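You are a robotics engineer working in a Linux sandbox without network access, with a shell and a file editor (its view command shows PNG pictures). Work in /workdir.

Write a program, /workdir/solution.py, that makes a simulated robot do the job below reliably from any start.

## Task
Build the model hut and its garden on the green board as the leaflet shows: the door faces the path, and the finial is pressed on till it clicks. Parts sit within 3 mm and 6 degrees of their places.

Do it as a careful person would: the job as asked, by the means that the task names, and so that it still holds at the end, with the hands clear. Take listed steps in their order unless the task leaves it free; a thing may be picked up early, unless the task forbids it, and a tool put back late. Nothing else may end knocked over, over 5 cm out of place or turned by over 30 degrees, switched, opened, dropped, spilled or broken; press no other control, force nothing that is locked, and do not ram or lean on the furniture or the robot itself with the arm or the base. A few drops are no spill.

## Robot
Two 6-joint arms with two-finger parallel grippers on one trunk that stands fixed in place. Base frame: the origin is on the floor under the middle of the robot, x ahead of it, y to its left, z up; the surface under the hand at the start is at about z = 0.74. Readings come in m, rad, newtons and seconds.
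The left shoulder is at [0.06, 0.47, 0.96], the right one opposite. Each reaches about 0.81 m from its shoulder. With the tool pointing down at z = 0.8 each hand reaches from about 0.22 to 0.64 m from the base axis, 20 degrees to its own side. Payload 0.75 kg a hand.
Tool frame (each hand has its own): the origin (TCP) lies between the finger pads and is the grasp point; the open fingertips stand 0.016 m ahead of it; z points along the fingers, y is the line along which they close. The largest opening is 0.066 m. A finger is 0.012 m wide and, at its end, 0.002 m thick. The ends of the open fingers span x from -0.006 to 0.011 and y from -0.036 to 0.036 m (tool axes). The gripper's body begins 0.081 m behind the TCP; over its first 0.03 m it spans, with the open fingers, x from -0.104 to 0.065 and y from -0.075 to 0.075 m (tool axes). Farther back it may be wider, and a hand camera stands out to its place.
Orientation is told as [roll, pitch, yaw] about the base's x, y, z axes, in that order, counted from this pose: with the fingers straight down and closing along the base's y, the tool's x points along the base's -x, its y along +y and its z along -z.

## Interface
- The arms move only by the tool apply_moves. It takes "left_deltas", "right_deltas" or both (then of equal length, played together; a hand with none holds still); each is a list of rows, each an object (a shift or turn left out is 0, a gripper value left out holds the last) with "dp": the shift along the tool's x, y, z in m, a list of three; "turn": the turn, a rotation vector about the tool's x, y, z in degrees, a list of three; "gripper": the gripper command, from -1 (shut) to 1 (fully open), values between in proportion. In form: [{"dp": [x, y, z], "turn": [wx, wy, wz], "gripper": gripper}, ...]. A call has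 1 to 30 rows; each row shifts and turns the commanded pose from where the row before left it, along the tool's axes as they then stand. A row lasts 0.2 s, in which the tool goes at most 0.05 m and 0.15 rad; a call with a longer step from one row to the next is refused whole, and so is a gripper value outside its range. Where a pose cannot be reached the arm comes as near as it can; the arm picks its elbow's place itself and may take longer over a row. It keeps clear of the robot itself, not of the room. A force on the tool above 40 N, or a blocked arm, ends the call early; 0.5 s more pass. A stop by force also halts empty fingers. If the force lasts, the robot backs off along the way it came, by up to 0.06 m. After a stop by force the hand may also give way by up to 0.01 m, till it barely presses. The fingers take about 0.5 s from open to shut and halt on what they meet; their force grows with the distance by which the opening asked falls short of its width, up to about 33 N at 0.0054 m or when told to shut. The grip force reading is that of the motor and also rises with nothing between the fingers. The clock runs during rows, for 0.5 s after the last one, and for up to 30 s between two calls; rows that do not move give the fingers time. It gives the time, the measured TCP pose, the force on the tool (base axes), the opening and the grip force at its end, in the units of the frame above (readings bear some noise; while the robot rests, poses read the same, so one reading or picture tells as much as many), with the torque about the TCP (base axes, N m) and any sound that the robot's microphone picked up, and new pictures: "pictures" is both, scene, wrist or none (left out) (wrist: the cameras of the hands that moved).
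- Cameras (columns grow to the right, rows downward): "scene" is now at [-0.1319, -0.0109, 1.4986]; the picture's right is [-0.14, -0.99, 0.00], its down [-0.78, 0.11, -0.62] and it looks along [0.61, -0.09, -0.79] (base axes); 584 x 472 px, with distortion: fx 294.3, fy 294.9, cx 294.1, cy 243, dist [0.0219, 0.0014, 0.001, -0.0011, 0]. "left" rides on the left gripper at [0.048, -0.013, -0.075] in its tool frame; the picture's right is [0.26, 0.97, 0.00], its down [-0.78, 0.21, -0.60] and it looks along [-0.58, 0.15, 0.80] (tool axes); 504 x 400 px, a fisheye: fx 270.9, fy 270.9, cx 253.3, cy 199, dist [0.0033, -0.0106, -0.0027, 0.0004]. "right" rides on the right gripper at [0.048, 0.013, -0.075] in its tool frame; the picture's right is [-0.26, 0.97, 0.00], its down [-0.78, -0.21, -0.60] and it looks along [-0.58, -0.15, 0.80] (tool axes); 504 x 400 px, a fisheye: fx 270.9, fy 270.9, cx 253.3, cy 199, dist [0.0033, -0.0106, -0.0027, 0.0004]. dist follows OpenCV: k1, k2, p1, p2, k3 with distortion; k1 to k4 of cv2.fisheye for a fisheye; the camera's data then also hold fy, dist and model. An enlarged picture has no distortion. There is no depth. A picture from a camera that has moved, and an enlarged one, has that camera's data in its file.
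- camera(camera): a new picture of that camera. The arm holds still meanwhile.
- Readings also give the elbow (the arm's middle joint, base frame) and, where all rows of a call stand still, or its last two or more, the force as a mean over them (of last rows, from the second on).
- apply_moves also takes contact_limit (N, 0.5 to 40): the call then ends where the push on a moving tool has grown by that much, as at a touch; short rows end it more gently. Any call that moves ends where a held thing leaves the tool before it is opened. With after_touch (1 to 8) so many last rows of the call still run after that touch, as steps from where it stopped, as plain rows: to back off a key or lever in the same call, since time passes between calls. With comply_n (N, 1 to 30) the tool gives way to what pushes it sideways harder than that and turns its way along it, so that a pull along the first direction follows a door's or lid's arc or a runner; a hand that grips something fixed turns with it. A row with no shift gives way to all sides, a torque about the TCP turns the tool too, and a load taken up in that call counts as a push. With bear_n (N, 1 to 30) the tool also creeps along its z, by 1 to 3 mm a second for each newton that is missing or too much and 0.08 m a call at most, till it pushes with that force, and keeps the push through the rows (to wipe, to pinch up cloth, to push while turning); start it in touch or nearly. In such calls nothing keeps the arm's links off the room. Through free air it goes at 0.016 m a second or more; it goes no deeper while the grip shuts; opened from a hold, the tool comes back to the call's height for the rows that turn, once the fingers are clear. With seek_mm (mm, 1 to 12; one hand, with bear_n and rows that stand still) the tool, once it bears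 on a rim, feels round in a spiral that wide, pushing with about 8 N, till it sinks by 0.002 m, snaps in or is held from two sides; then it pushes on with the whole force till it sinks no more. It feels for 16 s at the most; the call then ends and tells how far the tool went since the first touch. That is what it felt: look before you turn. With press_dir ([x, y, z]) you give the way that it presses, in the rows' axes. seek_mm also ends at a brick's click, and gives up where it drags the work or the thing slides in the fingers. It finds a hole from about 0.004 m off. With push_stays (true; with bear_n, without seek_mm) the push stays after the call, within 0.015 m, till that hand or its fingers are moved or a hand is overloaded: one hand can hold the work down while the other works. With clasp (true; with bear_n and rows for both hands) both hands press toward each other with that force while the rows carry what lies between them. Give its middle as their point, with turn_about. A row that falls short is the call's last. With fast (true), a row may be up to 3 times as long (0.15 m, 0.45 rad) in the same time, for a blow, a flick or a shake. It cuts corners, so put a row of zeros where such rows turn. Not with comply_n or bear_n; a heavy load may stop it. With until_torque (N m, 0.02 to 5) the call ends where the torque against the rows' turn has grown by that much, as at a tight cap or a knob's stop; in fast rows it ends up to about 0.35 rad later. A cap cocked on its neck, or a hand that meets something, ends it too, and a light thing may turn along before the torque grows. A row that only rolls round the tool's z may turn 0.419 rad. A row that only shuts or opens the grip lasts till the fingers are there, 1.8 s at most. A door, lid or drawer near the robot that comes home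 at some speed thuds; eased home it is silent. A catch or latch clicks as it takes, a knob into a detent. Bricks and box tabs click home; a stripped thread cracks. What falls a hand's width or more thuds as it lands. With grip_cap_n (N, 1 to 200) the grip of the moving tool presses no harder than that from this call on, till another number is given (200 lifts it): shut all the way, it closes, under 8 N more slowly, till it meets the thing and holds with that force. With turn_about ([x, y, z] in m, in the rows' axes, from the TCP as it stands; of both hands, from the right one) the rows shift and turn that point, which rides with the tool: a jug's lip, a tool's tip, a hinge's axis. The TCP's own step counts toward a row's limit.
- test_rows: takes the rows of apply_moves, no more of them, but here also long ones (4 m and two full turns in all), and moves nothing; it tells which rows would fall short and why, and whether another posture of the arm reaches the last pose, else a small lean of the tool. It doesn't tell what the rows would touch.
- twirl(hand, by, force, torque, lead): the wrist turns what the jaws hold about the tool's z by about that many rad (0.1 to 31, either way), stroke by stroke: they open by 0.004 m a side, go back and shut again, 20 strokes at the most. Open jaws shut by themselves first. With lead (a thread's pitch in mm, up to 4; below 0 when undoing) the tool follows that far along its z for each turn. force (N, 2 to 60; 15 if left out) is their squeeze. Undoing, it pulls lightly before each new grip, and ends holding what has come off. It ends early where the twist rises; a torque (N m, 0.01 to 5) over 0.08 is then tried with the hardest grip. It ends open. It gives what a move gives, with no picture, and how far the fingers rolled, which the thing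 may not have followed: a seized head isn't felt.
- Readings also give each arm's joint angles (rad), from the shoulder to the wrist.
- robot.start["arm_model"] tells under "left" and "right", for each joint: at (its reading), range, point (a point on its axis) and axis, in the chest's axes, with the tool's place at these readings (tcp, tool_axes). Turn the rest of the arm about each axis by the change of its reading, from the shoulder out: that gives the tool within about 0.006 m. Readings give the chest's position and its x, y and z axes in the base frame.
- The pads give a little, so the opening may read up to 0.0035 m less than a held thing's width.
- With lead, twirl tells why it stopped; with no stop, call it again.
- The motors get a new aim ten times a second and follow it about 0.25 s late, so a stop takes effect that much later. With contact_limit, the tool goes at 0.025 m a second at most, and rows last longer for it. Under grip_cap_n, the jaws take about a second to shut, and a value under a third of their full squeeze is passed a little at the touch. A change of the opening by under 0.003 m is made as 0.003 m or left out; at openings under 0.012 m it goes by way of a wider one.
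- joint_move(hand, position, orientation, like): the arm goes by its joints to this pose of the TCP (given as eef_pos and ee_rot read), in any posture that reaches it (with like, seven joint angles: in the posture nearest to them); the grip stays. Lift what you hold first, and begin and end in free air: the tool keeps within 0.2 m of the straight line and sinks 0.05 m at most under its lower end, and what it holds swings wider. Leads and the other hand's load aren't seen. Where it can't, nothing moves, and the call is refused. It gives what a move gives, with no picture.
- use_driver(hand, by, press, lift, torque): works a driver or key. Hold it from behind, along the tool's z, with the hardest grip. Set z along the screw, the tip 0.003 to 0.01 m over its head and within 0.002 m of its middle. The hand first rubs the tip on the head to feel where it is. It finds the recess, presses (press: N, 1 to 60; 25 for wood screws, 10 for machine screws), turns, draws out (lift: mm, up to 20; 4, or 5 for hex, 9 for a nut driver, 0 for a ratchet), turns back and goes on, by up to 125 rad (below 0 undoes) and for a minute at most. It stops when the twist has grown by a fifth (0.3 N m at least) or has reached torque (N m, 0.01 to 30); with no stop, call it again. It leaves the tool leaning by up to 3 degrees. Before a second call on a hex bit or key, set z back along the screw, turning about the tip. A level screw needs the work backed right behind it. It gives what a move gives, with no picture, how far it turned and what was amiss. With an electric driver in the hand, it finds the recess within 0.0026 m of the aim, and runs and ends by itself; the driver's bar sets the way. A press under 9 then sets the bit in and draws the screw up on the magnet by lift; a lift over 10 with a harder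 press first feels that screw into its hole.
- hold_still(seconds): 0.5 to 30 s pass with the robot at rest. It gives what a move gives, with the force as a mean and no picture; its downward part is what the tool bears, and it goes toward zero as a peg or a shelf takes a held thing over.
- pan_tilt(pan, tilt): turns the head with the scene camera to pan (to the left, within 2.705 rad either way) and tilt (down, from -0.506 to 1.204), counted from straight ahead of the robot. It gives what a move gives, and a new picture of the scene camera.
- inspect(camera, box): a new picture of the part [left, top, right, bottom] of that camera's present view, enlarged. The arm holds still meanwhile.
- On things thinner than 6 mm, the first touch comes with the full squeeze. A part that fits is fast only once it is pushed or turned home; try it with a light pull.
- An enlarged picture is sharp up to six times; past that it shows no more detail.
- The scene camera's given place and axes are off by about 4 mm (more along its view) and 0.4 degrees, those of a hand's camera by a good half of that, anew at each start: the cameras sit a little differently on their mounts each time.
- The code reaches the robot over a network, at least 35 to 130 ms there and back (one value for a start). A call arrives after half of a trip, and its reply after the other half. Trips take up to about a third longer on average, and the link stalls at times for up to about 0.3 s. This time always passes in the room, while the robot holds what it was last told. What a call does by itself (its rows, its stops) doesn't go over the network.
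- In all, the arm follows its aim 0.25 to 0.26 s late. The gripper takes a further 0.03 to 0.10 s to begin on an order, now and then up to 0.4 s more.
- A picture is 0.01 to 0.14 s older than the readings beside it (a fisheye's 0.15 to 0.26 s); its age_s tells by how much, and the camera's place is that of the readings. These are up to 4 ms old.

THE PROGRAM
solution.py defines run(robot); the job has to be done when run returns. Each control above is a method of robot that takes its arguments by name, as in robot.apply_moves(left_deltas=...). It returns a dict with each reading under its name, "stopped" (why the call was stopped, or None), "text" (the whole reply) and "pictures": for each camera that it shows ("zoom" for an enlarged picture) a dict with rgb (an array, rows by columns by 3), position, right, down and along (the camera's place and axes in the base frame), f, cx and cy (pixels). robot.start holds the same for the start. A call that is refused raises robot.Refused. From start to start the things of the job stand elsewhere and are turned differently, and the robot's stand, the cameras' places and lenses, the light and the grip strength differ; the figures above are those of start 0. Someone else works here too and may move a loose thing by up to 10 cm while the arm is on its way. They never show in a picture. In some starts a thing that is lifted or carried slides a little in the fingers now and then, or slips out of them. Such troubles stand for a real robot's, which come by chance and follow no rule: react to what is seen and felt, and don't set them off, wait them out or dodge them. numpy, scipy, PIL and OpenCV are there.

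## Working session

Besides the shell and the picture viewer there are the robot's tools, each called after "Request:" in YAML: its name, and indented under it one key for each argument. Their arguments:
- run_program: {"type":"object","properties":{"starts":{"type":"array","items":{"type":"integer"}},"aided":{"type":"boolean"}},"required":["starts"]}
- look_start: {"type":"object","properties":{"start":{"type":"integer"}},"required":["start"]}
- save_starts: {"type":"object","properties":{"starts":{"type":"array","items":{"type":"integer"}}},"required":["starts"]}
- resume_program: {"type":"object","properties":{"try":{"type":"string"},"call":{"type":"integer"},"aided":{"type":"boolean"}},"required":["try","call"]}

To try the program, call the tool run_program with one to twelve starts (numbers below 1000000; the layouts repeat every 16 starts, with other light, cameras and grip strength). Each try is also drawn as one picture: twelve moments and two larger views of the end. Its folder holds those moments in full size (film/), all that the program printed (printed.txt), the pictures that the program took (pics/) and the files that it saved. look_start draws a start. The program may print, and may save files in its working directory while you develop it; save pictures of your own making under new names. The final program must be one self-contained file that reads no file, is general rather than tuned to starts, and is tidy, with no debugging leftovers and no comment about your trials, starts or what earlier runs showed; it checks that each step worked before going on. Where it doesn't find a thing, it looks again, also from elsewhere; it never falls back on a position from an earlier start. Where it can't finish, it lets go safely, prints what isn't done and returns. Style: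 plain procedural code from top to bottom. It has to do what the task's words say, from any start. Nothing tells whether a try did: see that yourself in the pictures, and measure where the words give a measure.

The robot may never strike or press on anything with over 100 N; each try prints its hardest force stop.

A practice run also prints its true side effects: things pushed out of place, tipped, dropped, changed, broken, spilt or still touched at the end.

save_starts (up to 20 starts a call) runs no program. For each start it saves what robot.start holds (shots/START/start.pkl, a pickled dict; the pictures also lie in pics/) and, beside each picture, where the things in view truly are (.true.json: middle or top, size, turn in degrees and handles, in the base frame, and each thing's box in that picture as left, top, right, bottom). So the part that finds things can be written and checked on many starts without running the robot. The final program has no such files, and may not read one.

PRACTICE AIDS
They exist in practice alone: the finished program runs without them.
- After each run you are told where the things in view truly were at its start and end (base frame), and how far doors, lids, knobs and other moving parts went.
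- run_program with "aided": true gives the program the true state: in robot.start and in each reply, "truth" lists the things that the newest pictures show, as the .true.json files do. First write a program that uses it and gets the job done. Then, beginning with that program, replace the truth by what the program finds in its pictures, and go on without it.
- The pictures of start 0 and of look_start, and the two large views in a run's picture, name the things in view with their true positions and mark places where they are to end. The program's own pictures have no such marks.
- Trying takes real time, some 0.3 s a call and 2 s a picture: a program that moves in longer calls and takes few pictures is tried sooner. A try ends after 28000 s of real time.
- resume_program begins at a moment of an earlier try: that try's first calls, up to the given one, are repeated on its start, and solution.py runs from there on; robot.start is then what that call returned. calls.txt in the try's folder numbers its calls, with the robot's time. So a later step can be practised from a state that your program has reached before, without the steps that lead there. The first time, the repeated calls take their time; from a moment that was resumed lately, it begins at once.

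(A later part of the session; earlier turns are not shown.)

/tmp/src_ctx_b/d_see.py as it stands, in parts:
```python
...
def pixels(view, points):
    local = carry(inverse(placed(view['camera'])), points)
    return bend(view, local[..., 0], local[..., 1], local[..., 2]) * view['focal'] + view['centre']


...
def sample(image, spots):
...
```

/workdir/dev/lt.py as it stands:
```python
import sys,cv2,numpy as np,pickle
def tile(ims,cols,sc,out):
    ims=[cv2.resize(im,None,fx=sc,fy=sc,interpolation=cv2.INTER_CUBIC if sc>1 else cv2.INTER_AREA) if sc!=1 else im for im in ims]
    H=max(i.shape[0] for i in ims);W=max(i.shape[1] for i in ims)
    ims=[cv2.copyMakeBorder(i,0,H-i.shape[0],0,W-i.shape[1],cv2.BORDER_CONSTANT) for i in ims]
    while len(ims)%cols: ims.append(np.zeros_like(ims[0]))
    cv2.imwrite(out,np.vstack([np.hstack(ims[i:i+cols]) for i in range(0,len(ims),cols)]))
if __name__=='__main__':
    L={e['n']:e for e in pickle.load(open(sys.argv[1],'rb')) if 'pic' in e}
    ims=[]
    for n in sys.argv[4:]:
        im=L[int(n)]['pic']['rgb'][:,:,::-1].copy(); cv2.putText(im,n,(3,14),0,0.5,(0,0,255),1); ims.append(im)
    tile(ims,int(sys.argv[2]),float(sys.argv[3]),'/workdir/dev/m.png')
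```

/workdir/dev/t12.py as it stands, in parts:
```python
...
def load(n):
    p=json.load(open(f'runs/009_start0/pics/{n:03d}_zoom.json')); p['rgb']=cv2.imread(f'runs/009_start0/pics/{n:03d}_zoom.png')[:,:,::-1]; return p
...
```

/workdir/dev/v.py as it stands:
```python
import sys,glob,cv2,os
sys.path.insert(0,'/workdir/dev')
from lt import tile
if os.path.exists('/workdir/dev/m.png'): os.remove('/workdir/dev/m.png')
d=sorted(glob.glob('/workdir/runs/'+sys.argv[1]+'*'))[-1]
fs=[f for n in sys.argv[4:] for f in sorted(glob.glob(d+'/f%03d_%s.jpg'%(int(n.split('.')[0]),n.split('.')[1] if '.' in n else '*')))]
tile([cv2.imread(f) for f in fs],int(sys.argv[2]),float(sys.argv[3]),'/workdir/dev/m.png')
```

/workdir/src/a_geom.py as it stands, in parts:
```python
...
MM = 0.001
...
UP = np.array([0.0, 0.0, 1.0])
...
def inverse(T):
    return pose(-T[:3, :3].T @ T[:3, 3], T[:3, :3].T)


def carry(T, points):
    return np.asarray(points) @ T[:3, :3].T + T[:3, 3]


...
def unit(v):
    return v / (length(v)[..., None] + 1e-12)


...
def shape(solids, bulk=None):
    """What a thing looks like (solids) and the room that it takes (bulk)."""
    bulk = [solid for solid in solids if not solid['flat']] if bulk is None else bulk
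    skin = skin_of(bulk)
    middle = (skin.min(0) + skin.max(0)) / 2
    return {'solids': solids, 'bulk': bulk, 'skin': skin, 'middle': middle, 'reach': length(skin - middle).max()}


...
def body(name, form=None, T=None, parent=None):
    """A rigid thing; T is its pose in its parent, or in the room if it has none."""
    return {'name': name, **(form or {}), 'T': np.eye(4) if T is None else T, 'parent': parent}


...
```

Request:
run_program:
  starts: [48,49,51,52,53,55,57,59,60,61]

```text
start 48: the program ran to its end; ended at 1909 s after 1273 calls; force stops 0; side effects: none; picture: runs/022_start48/film.png
truly, at the start (base frame, m): green garden board middle [0.44, -0.047, 0.75], turned -86.0 degrees; grooved corner post middle [0.52, 0.345, 0.784], turned -90.0 degrees; grooved corner post middle [0.52, 0.285, 0.784], turned -90.0 degrees; grooved corner post middle [0.52, 0.225, 0.784], turned -90.0 degrees; grooved corner post middle [0.52, 0.165, 0.784], turned -90.0 degrees; plain wall panel middle [0.455, 0.2, 0.779], turned -90.0 degrees; window wall panel middle [0.39, 0.31, 0.779], turned -90.0 degrees; window wall panel middle [0.455, 0.31, 0.779], turned -90.0 degrees; door wall panel middle [0.39, 0.2, 0.779], turned -90.0 degrees; large roof tier middle [0.476, -0.301, 0.765], turned -83.0 degrees; medium roof tier middle [0.312, -0.316, 0.761], turned -83.0 degrees; small roof tier middle [0.296, -0.456, 0.763], turned -83.0 degrees; tree trunk middle [0.538, -0.434, 0.791], turned -83.0 degrees; wide tree crown middle [0.407, -0.452, 0.756], turned -83.0 degrees; small tree crown middle [0.482, -0.441, 0.758], turned -83.0 degrees; rain barrel middle [0.27, 0.31, 0.765], turned -90.0 degrees
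truly, at the end (base frame, m): green garden board middle [0.44, -0.047, 0.75], turned -86.0 degrees; grooved corner post middle [0.427, 0.025, 0.79], turned -86.0 degrees; grooved corner post middle [0.432, -0.051, 0.79], turned 4.0 degrees; grooved corner post middle [0.508, -0.046, 0.79], turned -176.0 degrees; window wall panel middle [0.469, -0.049, 0.795], turned 3.0 degrees; door wall panel middle [0.43, -0.014, 0.795], turned -87.0 degrees; large roof tier middle [0.467, -0.011, 0.843], turned 168.0 degrees; medium roof tier middle [0.467, -0.01, 0.867], turned -155.0 degrees; small roof tier middle [0.467, -0.01, 0.889], turned -177.0 degrees; tree trunk middle [0.497, -0.134, 0.797], turned -56.0 degrees; wide tree crown middle [0.497, -0.134, 0.817], turned -56.0 degrees; small tree crown middle [0.497, -0.134, 0.843], turned 109.0 degrees; rain barrel middle [0.422, -0.115, 0.771], turned 123.0 degrees; picket fence middle [0.354, 0.039, 0.771], turned 94.0 degrees; picket fence middle [0.361, -0.078, 0.771], turned 94.0 degrees; picket fence middle [0.366, -0.145, 0.771], turned -86.0 degrees
The hut and its garden are built.

start 49: the program ran to its end; ended at 2099 s after 1322 calls; force stops 0; side effects: none; picture: runs/022_start49/film.png
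truly, at the start (base frame, m): green garden board middle [0.452, 0.008, 0.75], turned -8.0 degrees; grooved corner post middle [0.52, 0.395, 0.784], turned -90.0 degrees; grooved corner post middle [0.52, 0.335, 0.784], turned -90.0 degrees; grooved corner post middle [0.52, 0.275, 0.784], turned -90.0 degrees; grooved corner post middle [0.52, 0.215, 0.784], turned -90.0 degrees; plain wall panel middle [0.455, 0.25, 0.779], turned -90.0 degrees; window wall panel middle [0.39, 0.36, 0.779], turned -90.0 degrees; window wall panel middle [0.455, 0.36, 0.779], turned -90.0 degrees; door wall panel middle [0.39, 0.25, 0.779], turned -90.0 degrees; large roof tier middle [0.485, -0.231, 0.765], turned -93.0 degrees; medium roof tier middle [0.32, -0.217, 0.761], turned -93.0 degrees; small roof tier middle [0.28, -0.352, 0.763], turned -93.0 degrees; tree trunk middle [0.523, -0.373, 0.791], turned -93.0 degrees; wide tree crown middle [0.39, -0.367, 0.756], turned -93.0 degrees; small tree crown middle [0.466, -0.37, 0.758], turned -93.0 degrees; rain barrel middle [0.27, 0.36, 0.765], turned -90.0 degrees
truly, at the end (base frame, m): green garden board middle [0.452, 0.008, 0.75], turned -8.0 degrees; grooved corner post middle [0.379, 0.01, 0.79], turned -98.0 degrees; grooved corner post middle [0.389, 0.086, 0.79], turned -98.0 degrees; grooved corner post middle [0.454, -0.001, 0.79], turned -8.0 degrees; window wall panel middle [0.384, 0.047, 0.795], turned -98.0 degrees; door wall panel middle [0.417, 0.004, 0.795], turned -8.0 degrees; large roof tier middle [0.422, 0.043, 0.843], turned -173.0 degrees; medium roof tier middle [0.422, 0.043, 0.867], turned 142.0 degrees; small roof tier middle [0.422, 0.043, 0.889], turned -143.0 degrees; tree trunk middle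 [0.549, 0.047, 0.797], turned -85.0 degrees; wide tree crown middle [0.549, 0.047, 0.817], turned -84.0 degrees; small tree crown middle [0.549, 0.047, 0.843], turned -84.0 degrees; rain barrel middle [0.515, -0.023, 0.771], turned -130.0 degrees; picket fence middle [0.349, -0.059, 0.771], turned -8.0 degrees; picket fence middle [0.465, -0.075, 0.771], turned 172.0 degrees; picket fence middle [0.531, -0.084, 0.771], turned -8.0 degrees
The hut and its garden are built.

start 51: the program ran to its end; ended at 1730 s after 1208 calls; force stops 0; side effects: none; picture: runs/022_start51/film.png
truly, at the start (base frame, m): green garden board middle [0.376, -0.058, 0.75], turned -87.0 degrees; grooved corner post middle [0.52, 0.345, 0.784], turned -90.0 degrees; grooved corner post middle [0.52, 0.285, 0.784], turned -90.0 degrees; grooved corner post middle [0.52, 0.225, 0.784], turned -90.0 degrees; grooved corner post middle [0.52, 0.165, 0.784], turned -90.0 degrees; plain wall panel middle [0.455, 0.2, 0.779], turned -90.0 degrees; window wall panel middle [0.39, 0.31, 0.779], turned -90.0 degrees; window wall panel middle [0.455, 0.31, 0.779], turned -90.0 degrees; door wall panel middle [0.39, 0.2, 0.779], turned -90.0 degrees; large roof tier middle [0.485, -0.3, 0.765], turned -90.0 degrees; medium roof tier middle [0.32, -0.295, 0.761], turned -90.0 degrees; small roof tier middle [0.287, -0.431, 0.763], turned -90.0 degrees; tree trunk middle [0.53, -0.44, 0.791], turned -90.0 degrees; wide tree crown middle [0.397, -0.441, 0.756], turned -90.0 degrees; small tree crown middle [0.473, -0.44, 0.758], turned -90.0 degrees; rain barrel middle [0.27, 0.31, 0.765], turned -90.0 degrees
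truly, at the end (base frame, m): green garden board middle [0.376, -0.058, 0.75], turned -87.0 degrees; grooved corner post middle [0.364, 0.014, 0.79], turned -87.0 degrees; grooved corner post middle [0.369, -0.062, 0.79], turned 93.0 degrees; grooved corner post middle [0.445, -0.059, 0.79], turned -87.0 degrees; window wall panel middle [0.406, -0.06, 0.795], turned 2.0 degrees; door wall panel middle [0.367, -0.024, 0.795], turned -87.0 degrees; large roof tier middle [0.404, -0.023, 0.843], turned -106.0 degrees; medium roof tier middle [0.404, -0.023, 0.867], turned -120.0 degrees; small roof tier middle [0.403, -0.022, 0.889], turned 123.0 degrees; tree trunk middle [0.432, -0.146, 0.797], turned -102.0 degrees; wide tree crown middle [0.432, -0.146, 0.817], turned -88.0 degrees; small tree crown middle [0.431, -0.146, 0.843], turned -74.0 degrees; rain barrel middle [0.358, -0.126, 0.771], turned -88.0 degrees; picket fence middle [0.292, 0.03, 0.771], turned 93.0 degrees; picket fence middle [0.298, -0.087, 0.771], turned 93.0 degrees; picket fence middle [0.301, -0.154, 0.771], turned 92.0 degrees
The hut and its garden are built.

start 52: the program ran to its end; ended at 1519 s after 1085 calls; force stops 0; side effects: none; picture: runs/022_start52/film.png
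truly, at the start (base frame, m): green garden board middle [0.426, 0.034, 0.75], turned -85.0 degrees; grooved corner post middle [0.52, 0.445, 0.784], turned -90.0 degrees; grooved corner post middle [0.52, 0.385, 0.784], turned -90.0 degrees; grooved corner post middle [0.52, 0.325, 0.784], turned -90.0 degrees; grooved corner post middle [0.52, 0.265, 0.784], turned -90.0 degrees; plain wall panel middle [0.455, 0.3, 0.779], turned -90.0 degrees; window wall panel middle [0.39, 0.41, 0.779], turned -90.0 degrees; window wall panel middle [0.455, 0.41, 0.779], turned -90.0 degrees; door wall panel middle [0.39, 0.3, 0.779], turned -90.0 degrees; large roof tier middle [0.498, -0.203, 0.765], turned -91.0 degrees; medium roof tier middle [0.333, -0.196, 0.761], turned -91.0 degrees; small roof tier middle [0.299, -0.332, 0.763], turned -91.0 degrees; tree trunk middle [0.542, -0.343, 0.791], turned -91.0 degrees; wide tree crown middle [0.409, -0.343, 0.756], turned -91.0 degrees; small tree crown middle [0.485, -0.343, 0.758], turned -91.0 degrees; rain barrel middle [0.27, 0.41, 0.765], turned -90.0 degrees
truly, at the end (base frame, m): green garden board middle [0.426, 0.034, 0.75], turned -85.0 degrees; grooved corner post middle [0.411, 0.106, 0.79], turned -175.0 degrees; grooved corner post middle [0.418, 0.031, 0.79], turned -85.0 degrees; grooved corner post middle [0.493, 0.037, 0.79], turned 96.0 degrees; window wall panel middle [0.456, 0.034, 0.795], turned 4.0 degrees; door wall panel middle [0.414, 0.068, 0.795], turned -85.0 degrees; large roof tier middle [0.453, 0.072, 0.843], turned -160.0 degrees; medium roof tier middle [0.452, 0.072, 0.867], turned 170.0 degrees; small roof tier middle [0.452, 0.072, 0.889], turned -147.0 degrees; tree trunk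 middle [0.485, -0.051, 0.797], turned -100.0 degrees; wide tree crown middle [0.485, -0.052, 0.817], turned -161.0 degrees; small tree crown middle [0.486, -0.051, 0.843], turned 154.0 degrees; rain barrel middle [0.409, -0.033, 0.771], turned 35.0 degrees; picket fence middle [0.339, 0.119, 0.771], turned -85.0 degrees; picket fence middle [0.348, 0.003, 0.771], turned 95.0 degrees; picket fence middle [0.353, -0.064, 0.771], turned -85.0 degrees
The hut and its garden are built.

start 53: the program ran to its end; ended at 1521 s after 1081 calls; force stops 0; side effects: none; picture: runs/022_start53/film.png
truly, at the start (base frame, m): green garden board middle [0.44, 0.065, 0.75], turned -180.0 degrees; grooved corner post middle [0.52, 0.445, 0.784], turned -90.0 degrees; grooved corner post middle [0.52, 0.385, 0.784], turned -90.0 degrees; grooved corner post middle [0.52, 0.325, 0.784], turned -90.0 degrees; grooved corner post middle [0.52, 0.265, 0.784], turned -90.0 degrees; plain wall panel middle [0.455, 0.3, 0.779], turned -90.0 degrees; window wall panel middle [0.39, 0.41, 0.779], turned -90.0 degrees; window wall panel middle [0.455, 0.41, 0.779], turned -90.0 degrees; door wall panel middle [0.39, 0.3, 0.779], turned -90.0 degrees; large roof tier middle [0.51, -0.216, 0.765], turned -98.0 degrees; medium roof tier middle [0.347, -0.188, 0.761], turned -98.0 degrees; small roof tier middle [0.295, -0.317, 0.763], turned -98.0 degrees; tree trunk middle [0.534, -0.361, 0.791], turned -98.0 degrees; wide tree crown middle [0.402, -0.343, 0.756], turned -98.0 degrees; small tree crown middle [0.478, -0.353, 0.758], turned -98.0 degrees; rain barrel middle [0.27, 0.41, 0.765], turned -90.0 degrees
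truly, at the end (base frame, m): green garden board middle [0.44, 0.065, 0.75], turned -180.0 degrees; grooved corner post middle [0.513, -0.003, 0.79], turned -89.0 degrees; grooved corner post middle [0.437, 0.073, 0.79], turned -90.0 degrees; grooved corner post middle [0.437, -0.003, 0.79], turned 90.0 degrees; plain wall panel middle [0.475, -0.003, 0.795], turned 0.0 degrees; window wall panel middle [0.437, 0.036, 0.795], turned -90.0 degrees; large roof tier middle [0.475, 0.036, 0.843], turned -165.0 degrees; medium roof tier middle [0.475, 0.037, 0.867], turned 166.0 degrees; small roof tier middle [0.475, 0.037, 0.889], turned -164.0 degrees; tree trunk middle [0.351, 0.013, 0.797], turned -89.0 degrees; wide tree crown middle [0.351, 0.013, 0.817], turned -75.0 degrees; small tree crown middle [0.35, 0.013, 0.843], turned -75.0 degrees; rain barrel middle [0.374, 0.087, 0.771], turned 0.0 degrees; picket fence middle [0.532, 0.145, 0.771], turned 0.0 degrees; picket fence middle [0.416, 0.145, 0.771], turned 0.0 degrees; picket fence middle [0.348, 0.144, 0.771], turned -180.0 degrees
The hut and its garden are built.

start 55: the program ran to its end; ended at 1892 s after 1285 calls; force stops 0; side effects: none; picture: runs/022_start55/film.png
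truly, at the start (base frame, m): green garden board middle [0.507, 0.002, 0.75], turned -89.0 degrees; grooved corner post middle [0.62, 0.395, 0.784], turned -90.0 degrees; grooved corner post middle [0.62, 0.335, 0.784], turned -90.0 degrees; grooved corner post middle [0.62, 0.275, 0.784], turned -90.0 degrees; grooved corner post middle [0.62, 0.215, 0.784], turned -90.0 degrees; plain wall panel middle [0.555, 0.25, 0.779], turned -90.0 degrees; window wall panel middle [0.49, 0.36, 0.779], turned -90.0 degrees; window wall panel middle [0.555, 0.36, 0.779], turned -90.0 degrees; door wall panel middle [0.49, 0.25, 0.779], turned -90.0 degrees; large roof tier middle [0.596, -0.268, 0.765], turned -97.0 degrees; medium roof tier middle [0.433, -0.244, 0.761], turned -97.0 degrees; small roof tier middle [0.385, -0.375, 0.763], turned -97.0 degrees; tree trunk middle [0.625, -0.412, 0.791], turned -97.0 degrees; wide tree crown middle [0.493, -0.398, 0.756], turned -97.0 degrees; small tree crown middle [0.569, -0.405, 0.758], turned -97.0 degrees; rain barrel middle [0.37, 0.36, 0.765], turned -90.0 degrees
truly, at the end (base frame, m): green garden board middle [0.507, 0.002, 0.75], turned -89.0 degrees; grooved corner post middle [0.497, 0.075, 0.79], turned -88.0 degrees; grooved corner post middle [0.499, -0.001, 0.79], turned -88.0 degrees; window wall panel middle [0.537, 0.0, 0.795], turned 1.0 degrees; door wall panel middle [0.498, 0.037, 0.795], turned -89.0 degrees; large roof tier middle [0.535, 0.038, 0.843], turned -134.0 degrees; medium roof tier middle [0.536, 0.038, 0.867], turned -178.0 degrees; small roof tier middle [0.536, 0.038, 0.889], turned 167.0 degrees; tree trunk middle [0.561, -0.087, 0.797], turned 1.0 degrees; wide tree crown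 middle [0.561, -0.086, 0.817], turned -180.0 degrees; small tree crown middle [0.562, -0.086, 0.843], turned -13.0 degrees; rain barrel middle [0.487, -0.065, 0.771], turned 135.0 degrees; picket fence middle [0.425, 0.092, 0.771], turned -88.0 degrees; picket fence middle [0.428, -0.026, 0.771], turned 91.0 degrees; picket fence middle [0.429, -0.092, 0.771], turned -88.0 degrees; roof finial middle [0.536, 0.038, 0.909], turned -118.0 degrees
The hut and its garden are built.

start 57: the program ran to its end; ended at 1783 s after 1231 calls; force stops 0; side effects: none; picture: runs/022_start57/film.png
truly, at the start (base frame, m): green garden board middle [0.423, -0.109, 0.75], turned -15.0 degrees; grooved corner post middle [0.52, 0.295, 0.784], turned -90.0 degrees; grooved corner post middle [0.52, 0.235, 0.784], turned -90.0 degrees; grooved corner post middle [0.52, 0.175, 0.784], turned -90.0 degrees; grooved corner post middle [0.52, 0.115, 0.784], turned -90.0 degrees; plain wall panel middle [0.455, 0.15, 0.779], turned -90.0 degrees; window wall panel middle [0.39, 0.26, 0.779], turned -90.0 degrees; window wall panel middle [0.455, 0.26, 0.779], turned -90.0 degrees; door wall panel middle [0.39, 0.15, 0.779], turned -90.0 degrees; large roof tier middle [0.479, -0.353, 0.765], turned -80.0 degrees; medium roof tier middle [0.316, -0.377, 0.761], turned -80.0 degrees; small roof tier middle [0.307, -0.516, 0.763], turned -80.0 degrees; tree trunk middle [0.548, -0.482, 0.791], turned -80.0 degrees; wide tree crown middle [0.417, -0.507, 0.756], turned -80.0 degrees; small tree crown middle [0.492, -0.492, 0.758], turned -80.0 degrees; rain barrel middle [0.27, 0.26, 0.765], turned -90.0 degrees
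truly, at the end (base frame, m): green garden board middle [0.423, -0.109, 0.75], turned -15.0 degrees; grooved corner post middle [0.35, -0.098, 0.79], turned -15.0 degrees; grooved corner post middle [0.37, -0.025, 0.79], turned -15.0 degrees; grooved corner post middle [0.424, -0.118, 0.79], turned -105.0 degrees; window wall panel middle [0.361, -0.061, 0.795], turned -105.0 degrees; door wall panel middle [0.387, -0.108, 0.795], turned -15.0 degrees; large roof tier middle [0.398, -0.071, 0.843], turned -61.0 degrees; medium roof tier middle [0.398, -0.071, 0.867], turned -45.0 degrees; small roof tier middle [0.397, -0.071, 0.889], turned 135.0 degrees; wide tree crown middle [0.523, -0.082, 0.817], turned -90.0 degrees; small tree crown middle [0.524, -0.082, 0.843], turned -45.0 degrees; rain barrel middle [0.482, -0.147, 0.771], turned -135.0 degrees; picket fence middle [0.314, -0.162, 0.771], turned -15.0 degrees; picket fence middle [0.427, -0.192, 0.771], turned 165.0 degrees; picket fence middle [0.492, -0.21, 0.771], turned -15.0 degrees; roof finial middle [0.397, -0.071, 0.909], turned 136.0 degrees
The hut and its garden are built.

start 59: the program ran to its end; ended at 1510 s after 1052 calls; force stops 0; side effects: none; picture: runs/022_start59/film.png
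truly, at the start (base frame, m): green garden board middle [0.412, 0.04, 0.75], turned 161.0 degrees; grooved corner post middle [0.52, 0.445, 0.784], turned -90.0 degrees; grooved corner post middle [0.52, 0.385, 0.784], turned -90.0 degrees; grooved corner post middle [0.52, 0.325, 0.784], turned -90.0 degrees; grooved corner post middle [0.52, 0.265, 0.784], turned -90.0 degrees; plain wall panel middle [0.455, 0.3, 0.779], turned -90.0 degrees; window wall panel middle [0.39, 0.41, 0.779], turned -90.0 degrees; window wall panel middle [0.455, 0.41, 0.779], turned -90.0 degrees; door wall panel middle [0.39, 0.3, 0.779], turned -90.0 degrees; large roof tier middle [0.49, -0.212, 0.765], turned -86.0 degrees; medium roof tier middle [0.325, -0.22, 0.761], turned -86.0 degrees; small roof tier middle [0.303, -0.358, 0.763], turned -86.0 degrees; tree trunk middle [0.546, -0.349, 0.791], turned -86.0 degrees; wide tree crown middle [0.413, -0.36, 0.756], turned -86.0 degrees; small tree crown middle [0.489, -0.353, 0.758], turned -86.0 degrees; rain barrel middle [0.27, 0.41, 0.765], turned -90.0 degrees
truly, at the end (base frame, m): green garden board middle [0.412, 0.04, 0.75], turned 161.0 degrees; grooved corner post middle [0.46, -0.048, 0.79], turned -19.0 degrees; grooved corner post middle [0.412, 0.049, 0.79], turned -109.0 degrees; grooved corner post middle [0.387, -0.024, 0.79], turned -19.0 degrees; plain wall panel middle [0.423, -0.036, 0.795], turned -19.0 degrees; window wall panel middle [0.4, 0.013, 0.795], turned -109.0 degrees; door wall panel middle [0.447, 0.036, 0.795], turned 161.0 degrees; large roof tier middle [0.437, -0.001, 0.843], turned -121.0 degrees; medium roof tier middle [0.437, 0.0, 0.867], turned -140.0 degrees; small roof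 tier middle [0.437, -0.001, 0.889], turned 161.0 degrees; tree trunk middle [0.31, 0.019, 0.797], turned 147.0 degrees; wide tree crown middle [0.311, 0.019, 0.817], turned 117.0 degrees; small tree crown middle [0.31, 0.019, 0.843], turned -94.0 degrees; rain barrel middle [0.356, 0.081, 0.771], turned -34.0 degrees; picket fence middle [0.525, 0.086, 0.771], turned -18.0 degrees; picket fence middle [0.414, 0.124, 0.771], turned -19.0 degrees
The hut and its garden are built.

start 60: the program ran to its end; ended at 1871 s after 1290 calls; force stops 0; side effects: none; picture: runs/022_start60/film.png
truly, at the start (base frame, m): green garden board middle [0.511, 0.103, 0.75], turned -83.0 degrees; grooved corner post middle [0.57, 0.495, 0.784], turned -90.0 degrees; grooved corner post middle [0.57, 0.435, 0.784], turned -90.0 degrees; grooved corner post middle [0.57, 0.375, 0.784], turned -90.0 degrees; grooved corner post middle [0.57, 0.315, 0.784], turned -90.0 degrees; plain wall panel middle [0.505, 0.35, 0.779], turned -90.0 degrees; window wall panel middle [0.44, 0.46, 0.779], turned -90.0 degrees; window wall panel middle [0.505, 0.46, 0.779], turned -90.0 degrees; door wall panel middle [0.44, 0.35, 0.779], turned -90.0 degrees; large roof tier middle [0.528, -0.147, 0.765], turned -89.0 degrees; medium roof tier middle [0.363, -0.145, 0.761], turned -89.0 degrees; small roof tier middle [0.332, -0.282, 0.763], turned -89.0 degrees; tree trunk middle [0.576, -0.286, 0.791], turned -89.0 degrees; wide tree crown middle [0.443, -0.289, 0.756], turned -89.0 degrees; small tree crown middle [0.519, -0.287, 0.758], turned -89.0 degrees; rain barrel middle [0.32, 0.46, 0.765], turned -90.0 degrees
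truly, at the end (base frame, m): green garden board middle [0.561, 0.088, 0.75], turned -82.0 degrees; grooved corner post middle [0.543, 0.159, 0.79], turned -82.0 degrees; grooved corner post middle [0.553, 0.084, 0.79], turned 8.0 degrees; grooved corner post middle [0.629, 0.094, 0.79], turned 8.0 degrees; window wall panel middle [0.592, 0.089, 0.795], turned 7.0 degrees; door wall panel middle [0.548, 0.121, 0.795], turned -82.0 degrees; large roof tier middle [0.585, 0.127, 0.843], turned 64.0 degrees; medium roof tier middle [0.585, 0.127, 0.867], turned -113.0 degrees; small roof tier middle [0.586, 0.126, 0.889], turned 68.0 degrees; tree trunk middle [0.625, 0.006, 0.797], turned -144.0 degrees; wide tree crown middle [0.625, 0.006, 0.817], turned -157.0 degrees; small tree crown middle [0.625, 0.006, 0.843], turned -127.0 degrees; rain barrel middle [0.549, 0.019, 0.771], turned -84.0 degrees; picket fence middle [0.469, 0.168, 0.771], turned -82.0 degrees; picket fence middle [0.486, 0.052, 0.771], turned 98.0 degrees; picket fence middle [0.495, -0.015, 0.771], turned -82.0 degrees
The hut and its garden are built.

start 61: the program ran to its end; ended at 1932 s after 1300 calls; force stops 0; side effects: none; picture: runs/022_start61/film.png
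truly, at the start (base frame, m): green garden board middle [0.397, -0.088, 0.75], turned -91.0 degrees; grooved corner post middle [0.52, 0.295, 0.784], turned -90.0 degrees; grooved corner post middle [0.52, 0.235, 0.784], turned -90.0 degrees; grooved corner post middle [0.52, 0.175, 0.784], turned -90.0 degrees; grooved corner post middle [0.52, 0.115, 0.784], turned -90.0 degrees; plain wall panel middle [0.455, 0.15, 0.779], turned -90.0 degrees; window wall panel middle [0.39, 0.26, 0.779], turned -90.0 degrees; window wall panel middle [0.455, 0.26, 0.779], turned -90.0 degrees; door wall panel middle [0.39, 0.15, 0.779], turned -90.0 degrees; large roof tier middle [0.489, -0.349, 0.765], turned -94.0 degrees; medium roof tier middle [0.325, -0.333, 0.761], turned -94.0 degrees; small roof tier middle [0.283, -0.467, 0.763], turned -94.0 degrees; tree trunk middle [0.525, -0.492, 0.791], turned -94.0 degrees; wide tree crown middle [0.393, -0.484, 0.756], turned -94.0 degrees; small tree crown middle [0.468, -0.488, 0.758], turned -94.0 degrees; rain barrel middle [0.27, 0.26, 0.765], turned -90.0 degrees
truly, at the end (base frame, m): green garden board middle [0.397, -0.088, 0.75], turned -91.0 degrees; grooved corner post middle [0.391, -0.015, 0.79], turned 89.0 degrees; grooved corner post middle [0.389, -0.091, 0.79], turned -91.0 degrees; grooved corner post middle [0.465, -0.093, 0.79], turned -91.0 degrees; window wall panel middle [0.428, -0.016, 0.795], turned 179.0 degrees; window wall panel middle [0.427, -0.092, 0.795], turned -2.0 degrees; door wall panel middle [0.39, -0.053, 0.795], turned -92.0 degrees; large roof tier middle [0.427, -0.054, 0.843], turned -84.0 degrees; medium roof tier middle [0.428, -0.054, 0.867], turned -62.0 degrees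; small roof tier middle [0.428, -0.054, 0.889], turned -63.0 degrees; tree trunk middle [0.447, -0.18, 0.797], turned -91.0 degrees; wide tree crown middle [0.446, -0.179, 0.817], turned -91.0 degrees; small tree crown middle [0.446, -0.18, 0.843], turned 104.0 degrees; rain barrel middle [0.373, -0.154, 0.771], turned -166.0 degrees; picket fence middle [0.319, 0.005, 0.771], turned 89.0 degrees; picket fence middle [0.317, -0.112, 0.771], turned 89.0 degrees
The hut and its garden are built.
```

```bash
cd /workdir; python3 dev/s.py 022; cp solution.py /tmp/sol_022.py
```

```text
  early F 5  early F 6  early F 748 po po po pov po do wiv wi wi pl la me0 me sm fiP fi0 tr wi sm fe fev fe fe bav ba | t1908  OK
    103 c616 R medium roof/-18: F106 GRASPFAIL w44.1 <111 seek True medium roof[408.1 -352.6 744.0][0.0 0.0 -0.0]> {!FAIL}
    125 c726 L finial/-24: s1 True [0.4 0.5 0.5] {stopped in row 6 (right hand): the held thing left the tool; the comma} press 0.6 1.0 1.4 1.7 snap
  early F 5  early F 6  early F 749 po po po po do wi wi pl la me sm fiP trv tr wiv wi sm2 fe2 fev fe fev fe bav ba | t2098  OK
    105 c601 L finial/-12: F118 False [1.8 22.5 0.4] s2 True [0.8 0.2 0.4] {stopped in row 5 (left hand): the held thing left the tool; the comman} press 1.1 1.0 0.7 0.6 snap
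  early F 5  early F 6  early F 751 po2 po po po do wi wi pl la me sm fiP tr wi sm fe fe fev fe bav bav ba | t1729  OK
  early F 5  early F 6  early F 752 po po po po do wi wi pl la me sm fiP tr wi sm fe2 fe fe ba | t1519  OK
    110 c627 L finial/-6: s1 True [0.8 -0.2 0.3] {stopped in row 5 (left hand): the held thing left the tool; the comman} press 1.1 0.8 0.6 0.7 snap
  early F 5  early F 6  early F 753 po po po po do wi wi pl la me sm fiP fi0 fi0 tr wi sm fe fe fe ba | t1520 la[1.7 0.2 0.1] me[1.8 0.1 0.3] sm[1.9 0.0 0.4] fi[1.8 -0.6 0.6] OK
    106 c621 L finial/-12: s2 True [0.8 0.1 0.4] {stopped in row 6 (left hand): the held thing left the tool; the comman} press 1.5 1.7 1.5 1.5 snap
  early F 5  early F 6  early F 755 po po po pov po2 do wi wi pl la me sm fiP tr wi smv sm fe fe fev fe bav ba | t1891  OK
    68 c384 L window wall/-42: s4 F76 True [0.1 0.3 0.5]
    156 c889 R small crown/-12: False [317.6 -61.6 2.9] False [529.1 229.8 7.7] <166 set_aside> via s1 True [0.3 0.0 0.0] <175 seek True small crown[562.2 -410.1 744.2][-0.1 0.1 -97.3]> {!FAIL}
  early F 5  early F 6  early F 757 po po pov po po do wiv wi wi pl la me sm fiP tr wi sm fev fe fev fe fe bav ba | t1783  OK
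    119 c694 R finial/-36: s1 True [0.4 0.2 0.3] {stopped in row 5 (right hand): the held thing left the tool; the comma} press 0.2 0.4 0.3 0.4 snap
  early F 5  early F 6  early F 759 po po po po do wi wi pl la me sm fiP tr wi sm fe fe fe ba | t1509 la[1.7 0.4 0.1] OK
    108 c636 L finial/-24: s3 True [1.2 0.7 0.3] {stopped in row 6 (left hand): the held thing left the tool; the comman} press 1.3 1.0 1.1 1.0 snap
  early F 5  early F 6  early F 7  early F 15  early F 16  early F 17  early F 18  early F 22  early F 2360 po po po po do wi wi pl lav la me smv sm fiP fi0 tr tr wi sm2 fe fe fe bav ba | t1870  OK
    23 c56 L post/-12: F29 False [1.2 32.5 1.0] s2 True [0.2 -0.0 0.5]
    128 c710 L finial/-18: s-1 True [0.6 -0.1 0.4] {stopped in row 8 (left hand): the held thing left the tool; the comman} press 1.2 1.6 1.7 2.0 snap
    161 c805 R trunk/-54: False [294.5 31.7 1.9] False [665.8 305.0 54.7] <168 set_aside> s2 True [0.2 0.0 0.5] <173 seek True trunk[580.8 -281.5 744.2][0.0 -0.4 -88.1]> {!FAIL}
  early F 5  early F 6  early F 761 po po po pov po do wiv wi wi pl la0 la0 la me sm fiP fi0 tr wi sm fe fev fe fe bav ba | t1931  OK
    99 c591 R large roof/-12: GRASPFAIL w43.9 <105 seek True large roof[461.9 -362.0 743.7][-0.0 0.1 -95.7]> {!FAIL}
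    105 c604 R large roof/-12: {stopped in row 5 (right hand): the held thing left the tool; the comma} False [304.2 39.4 0.7] <111 seek True large roof[464.2 -360.1 744.0][-0.0 0.0 -95.0]> {!FAIL}
    134 c762 R finial/-36: s1 True [0.5 -0.1 0.3] {stopped in row 5 (right hand): the held thing left the tool; the comma} press 1.5 1.5 1.7 2.0 snap
```

View /workdir/runs/022_start60/film.png

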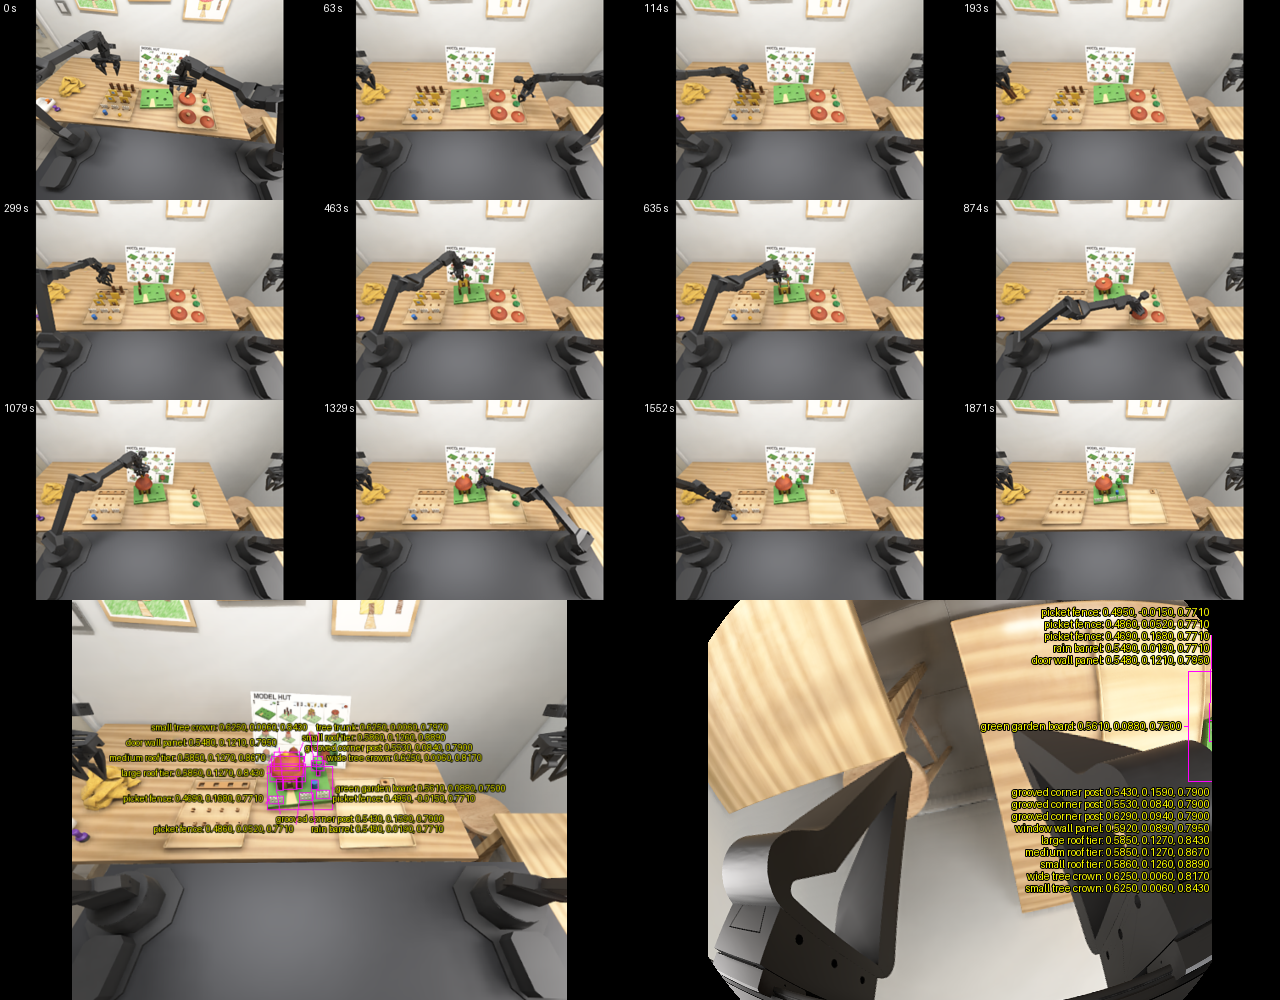

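```bash
cd /workdir; awk '/> press/,/DUMP trunk/' runs/022_start53/log.txt | grep -v "line_up" | cut -c1-150 | sed 's/ sl \[[^]]*\]//' | awk 'NR>8' | head -70
```

```text
126 c682 t978   cr [-0.1 -0.1 -1.0] (2,)  left [-0.2 0.1 -1.4] F [6 -6 -0] w11.8
126 c683 t979   cr [-0.2 0.1 -1.0] (6,)  left [0.3 -0.5 1.8] F [16 -17 6] w12.4
126 c684 t981   cr [0.3 -0.5 -1.0] (10,)  left [0.7 -1.2 -0.2] F [12 -13 12] w13.0
126 c685 t983   cr [0.7 -1.2 -1.0] (14,)  left [1.1 -1.8 -0.9] F [12 -12 15] w13.3
126 c686 t984 REPLY None ['heard: snap'] [('heard', 'snap')]
126 c686 t984   cr [1.1 -1.8 -1.0] (18,)  left [1.9 -2.6 0.5] F [10 -11 19] w13.9
126 c687 t986   cr [1.9 -2.6 0.0] (11.0,)  left [0.7 -1.3 0.4] F [-6 7 13] w13.9
126 c688 t988 REPLY stopped in row 6 (left hand): the held thing left the tool; the commanded pose is now the measured one ['stopped in row 6 (left ha
126 c688 t988   cr [0.7 -1.3 0.0] (1,)  left [2.0 2.0 -5.2] F [-13 15 -3] w10.9
126 c689 t990   cr [2.0 2.0 6.0] ()  left [-0.5 -1.9 2.1] F [-8 8 -4] w10.9
126 c690 t991   cr [-0.5 -1.9 5.7] ()  left [-1.0 -1.3 0.6] F [-10 11 -4] w10.9
127 c695 t997 fit ['l', 'l', 's'] True 1.0s finial 0.85/81 [0.8 -1.3 -0.3][-0.2 0.3 -0.0] board 0.96/808 [-0.2 -0.1 -0.0][0.0 -0.0 -0.0] |
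127 c695 t997 < press None 1.5 1.7 1.5 1.5 snap
127 c695 t997 > centre_roofs 
127 c695 t997 > grasp left finial tilt -24
128 c700 t1007 fit ['l', 'l', 's'] True 0.7s finial 0.69/144 [-0.2 -0.0 -0.4][0.2 -0.3 0.0] |
129 c700 t1007 fit ['l', 'l', 's'] True 0.7s finial 0.74/141 [-0.4 -0.4 -0.6][-0.2 0.0 0.0] |
130 c700 t1007 fit ['l', 'l', 's'] True 0.7s finial 0.85/103 [-0.1 0.9 -0.7][3.7 -1.2 -0.0] |
131 c705 t1013 fit ['l', 'l', 's'] True 0.6s finial 0.75/126 [0.0 0.0 -0.0][0.0 0.1 0.0] |
131 c706 t1016   cr [-0.1 0.9 -5.0] ()  left [0.6 -0.2 1.4] F [10 -7 3] w40.0
131 c707 t1017   cr [0.6 -0.2 -5.0] ()  left [-0.3 -0.1 -1.3] F [5 -4 3] w40.0
131 c708 t1019   cr [-0.3 -0.1 -5.0] ()  left [-0.5 0.3 -1.6] F [3 -2 4] w40.0
131 c709 t1020   cr [-0.5 0.3 -5.0] ()  left [-1.0 0.2 -2.6] F [1 -1 4] w40.0
131 c710 t1022   cr [-1.0 0.2 -4.4] ()  left [0.1 -1.0 1.8] F [5 -4 3] w40.0
131 c711 t1024   cr [0.1 -1.0 1.8] ()  left [-0.3 0.2 -0.4] F [-13 10 -1] w40.0
131 c712 t1025 < grasp True w22.8 [0.5 0.0 -0.1][0.0 0.4 0.0]
132 c715 t1025 fit ['l', 'l', 's'] True 0.8s finial 0.65/71 [0.2 -0.0 -0.5][-0.0 0.0 -0.0] board 0.91/414 [-0.0 0.1 -0.0][-0.0 -0.0 0.0] |
133 c715 t1025 fit ['l', 'l', 's'] True 0.8s finial 0.69/69 [0.6 1.0 -0.6][5.1 -1.6 -0.0] board 0.90/414 [-0.0 0.1 -0.0][-0.0 -0.0 0.0] |
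134 c715 t1025 fit ['l', 'l', 's'] True 0.9s finial 0.70/66 [0.9 1.5 0.1][11.6 -4.1 0.0] board 0.91/415 [-0.0 0.1 -0.0][-0.0 -0.0 0.0] |
135 c720 t1033 fit ['l', 'l', 's'] True 0.8s finial 0.72/157 [0.2 -2.0 0.4][0.6 -0.2 -0.0] board 0.87/557 [0.0 -0.1 -0.0][0.0 0.0 -0.0] |
136 c720 t1033 fit ['l', 'l', 's'] True 0.9s finial 0.69/159 [0.3 -1.6 -0.4][0.0 0.1 -0.1] board 0.86/559 [0.1 -0.1 -0.0][0.0 0.0 -0.1] |
137 c720 t1033 fit ['l', 'l', 's'] True 0.9s finial 0.72/137 [0.2 -1.6 -0.6][-0.8 1.1 -0.5] board 0.88/536 [0.0 -0.1 -0.0][0.0 0.0 -0.0] |
137 c720 t1033 > grasp left finial tilt -24
138 c725 t1040 fit ['l', 'l', 's'] True 0.8s finial 0.73/139 [-0.1 0.1 -0.1][0.0 -0.0 0.0] |
139 c725 t1040 fit ['l', 'l', 's'] True 0.9s finial 0.75/120 [0.1 1.1 -0.7][-0.1 0.1 0.0] |
140 c725 t1040 fit ['l', 'l', 's'] True 0.9s finial 0.80/112 [0.4 1.7 -1.1][1.3 -1.4 0.1] |
141 c729 t1045 fit ['l', 'l', 's'] True 0.6s finial 0.72/167 [0.0 0.0 -0.1][-0.1 0.0 -0.0] |
142 c729 t1045 fit ['l', 'l', 's'] True 0.7s finial 0.68/154 [0.1 0.5 -0.9][-0.1 0.2 0.0] |
143 c729 t1045 fit ['l', 'l', 's'] True 0.7s finial 0.79/118 [0.4 1.8 -1.3][1.8 -0.6 -0.1] |
143 c730 t1049   cr [0.8 0.7 -5.0] ()  left [-0.2 -1.0 0.1] F [6 -4 3] w39.8
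143 c731 t1050   cr [-0.2 -1.0 -5.0] ()  left [-1.8 0.4 -1.1] F [-15 13 -1] w39.8
143 c732 t1052   cr [-1.8 0.4 -5.0] ()  left [0.3 -1.0 -0.8] F [17 -13 1] w39.8
143 c733 t1054   cr [0.3 -1.0 -2.5] ()  left [-0.3 -0.5 -0.3] F [12 -9 2] w39.8
143 c734 t1055 < grasp True w22.6 [-0.7 0.0 -0.3][-0.0 0.0 0.0]
144 c737 t1055 fit ['l', 'l', 's'] True 0.9s finial 0.63/109 [0.2 -0.5 -0.7][-0.1 -0.0 -0.0] board 0.90/410 [-0.0 0.0 -0.0][-0.0 -0.0 0.0] |
145 c737 t1055 fit ['l', 'l', 's'] True 0.9s finial 0.65/66 [1.0 2.2 -1.4][6.8 -1.9 -0.1] board 0.91/409 [-0.0 0.0 -0.0][-0.0 -0.0 0.0] |
146 c737 t1055 fit ['l', 'l', 's'] True 0.9s finial 0.78/68 [1.2 3.0 -0.8][12.2 -4.5 0.1] board 0.90/409 [-0.0 0.0 -0.0][-0.0 -0.0 0.0] |
146 c738 t1060   cr [1.0 2.0 0.0] ()  left [0.6 1.7 -3.2] F [-11 8 -4] w22.6
146 c739 t1061   cr [0.6 1.7 -0.0] ()  left [0.6 0.2 -0.1] F [-2 0 -3] w22.6
147 c744 t1066 fit ['l', 'l', 's'] True 0.8s finial 0.73/158 [-0.5 -2.3 0.2][0.6 -0.1 -0.0] board 0.88/571 [0.0 -0.1 -0.0][0.0 -0.0 -0.0] |
148 c744 t1066 fit ['l', 'l', 's'] True 0.9s finial 0.70/160 [-0.4 -2.1 -0.4][-0.0 0.2 -0.0] board 0.86/572 [0.0 -0.1 -0.0][0.0 -0.0 -0.0] |
149 c744 t1066 fit ['l', 'l', 's'] True 0.9s finial 0.67/121 [-0.5 -2.0 -0.4][-0.5 0.7 -0.8] board 0.87/534 [0.0 -0.1 -0.0][0.0 -0.0 -0.0] |
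149 c744 t1066 < centre_roofs None 1.3 1.5 1.7 2.3
149 c744 t1066 DUMP trunk
```

```bash
cd /workdir; grep -h "^11[5-8] .*fit" runs/022_start49/log.txt | cut -c1-200; grep -h "^7[3-6] .*fit" runs/022_start55/log.txt | cut -c1-200; python3 dev/v.py 022_start49 3 0.8 116
```

```text
115 c626 t960 fit ['l', 'l', 's'] True 0.8s finial 0.82/82 [-0.2 0.8 1.8][-6.2 0.3 -0.0] small roof 0.65/77 [-0.2 0.0 0.1][-0.0 -0.0 -0.0] |
116 c630 t965 fit ['l', 'l', 's'] False 0.6s finial 0.63/118 [0.0 0.0 0.0][0.0 0.0 0.0] small roof 0.49/61 [0.0 0.0 0.0][0.0 0.0 0.0] |
117 c630 t965 fit ['l', 'l', 's'] False 0.8s finial 0.70/112 [0.0 0.0 0.0][0.0 0.0 0.0] small roof 0.49/59 [0.0 0.0 0.0][0.0 0.0 0.0] |
118 c630 t965 fit ['l', 'l', 's'] False 0.9s finial 0.77/113 [0.0 0.0 0.0][0.0 0.0 0.0] small roof 0.50/60 [0.0 0.0 0.0][0.0 0.0 0.0] |
73 c415 t651 fit ['l', 'l', 's'] True 0.5s window wall 0.86/190 [-0.3 0.2 -0.3][0.0 0.0 0.1] board 0.96/694 [0.0 0.1 0.0][-0.0 -0.0 -0.0] |
74 c440 t688 fit ['l', 'l', 's'] False 0.8s window wall 0.96/4 [0.0 0.0 0.0][0.0 0.0 0.0] |
75 c440 t688 fit ['l', 'l', 's'] False 0.7s window wall 0.67/4 [0.0 0.0 0.0][0.0 0.0 0.0] |
76 c440 t688 fit ['l', 'l', 's'] False 0.7s window wall 0.71/4 [0.0 0.0 0.0][0.0 0.0 0.0] |
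```

View /workdir/dev/m.png

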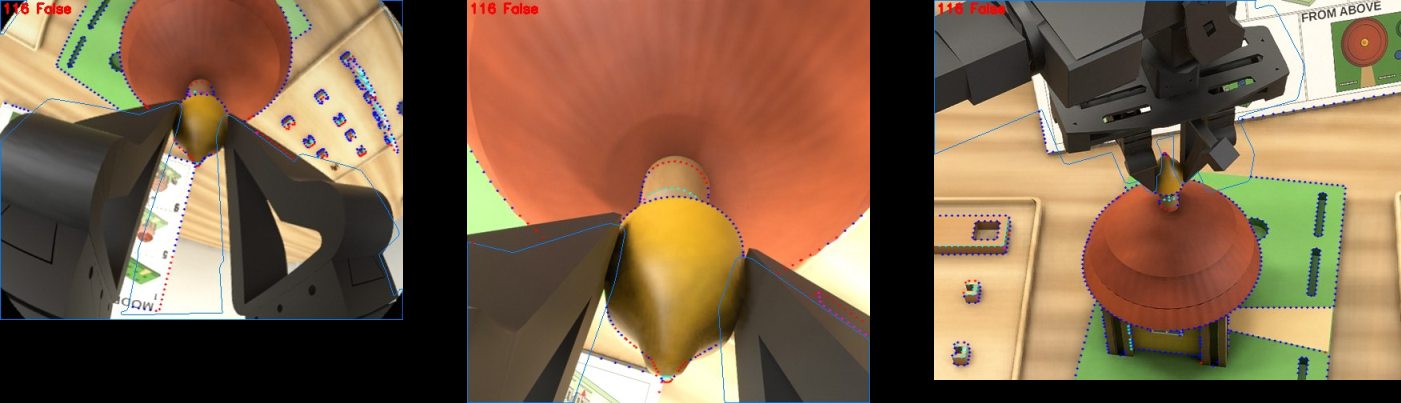

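```bash
cd /workdir; cat > /tmp/q.py <<'E'
exec(open('/workdir/dev/dv.py').read())
U=pickle.load(open('runs/017_start2/under.pkl','rb'))
ims=[]
for name,T,C,v in U:
    if name!='finial': continue
    v={**v,'camera':body('c',T=C),'hidden':np.zeros(v['rgb'].shape[:2],np.uint8)}
    eye=carry(inverse(T),C[:3,3]); print(eye*1e3)
    out=unit(np.cross(UP,eye*(1,1,0)))
    g=np.mgrid[36:-6:-0.07,-18:18:0.07]; P=g[1][...,None]*out*MM+g[0][...,None]*UP*MM
    im=sample(v['rgb'],pixels(v,carry(T,P))).astype(np.uint8)[:,:,::-1].copy()
    for z in range(0,35,5): cv2.line(im,(0,int((36-z)/0.07)),(520,int((36-z)/0.07)),(255,255,255),1)
    for r,z in [(12, 0), (12, 11), (11, 15), (7, 20), (3, 25), (0.7, 30)]:
        for s in (-1,1): cv2.circle(im,(int((18+s*r)/0.07),int((36-z)/0.07)),3,(0,0,255),-1)
    ims.append(im)
tile(ims,2,0.8,'dev/m.png')
E
python3 /tmp/q.py; ls runs/022*/k*.pkl | wc -l
```

```text
[   9.47 -108.22 -182.72]
[ 102.3   -85.54 -158.11]
56
```

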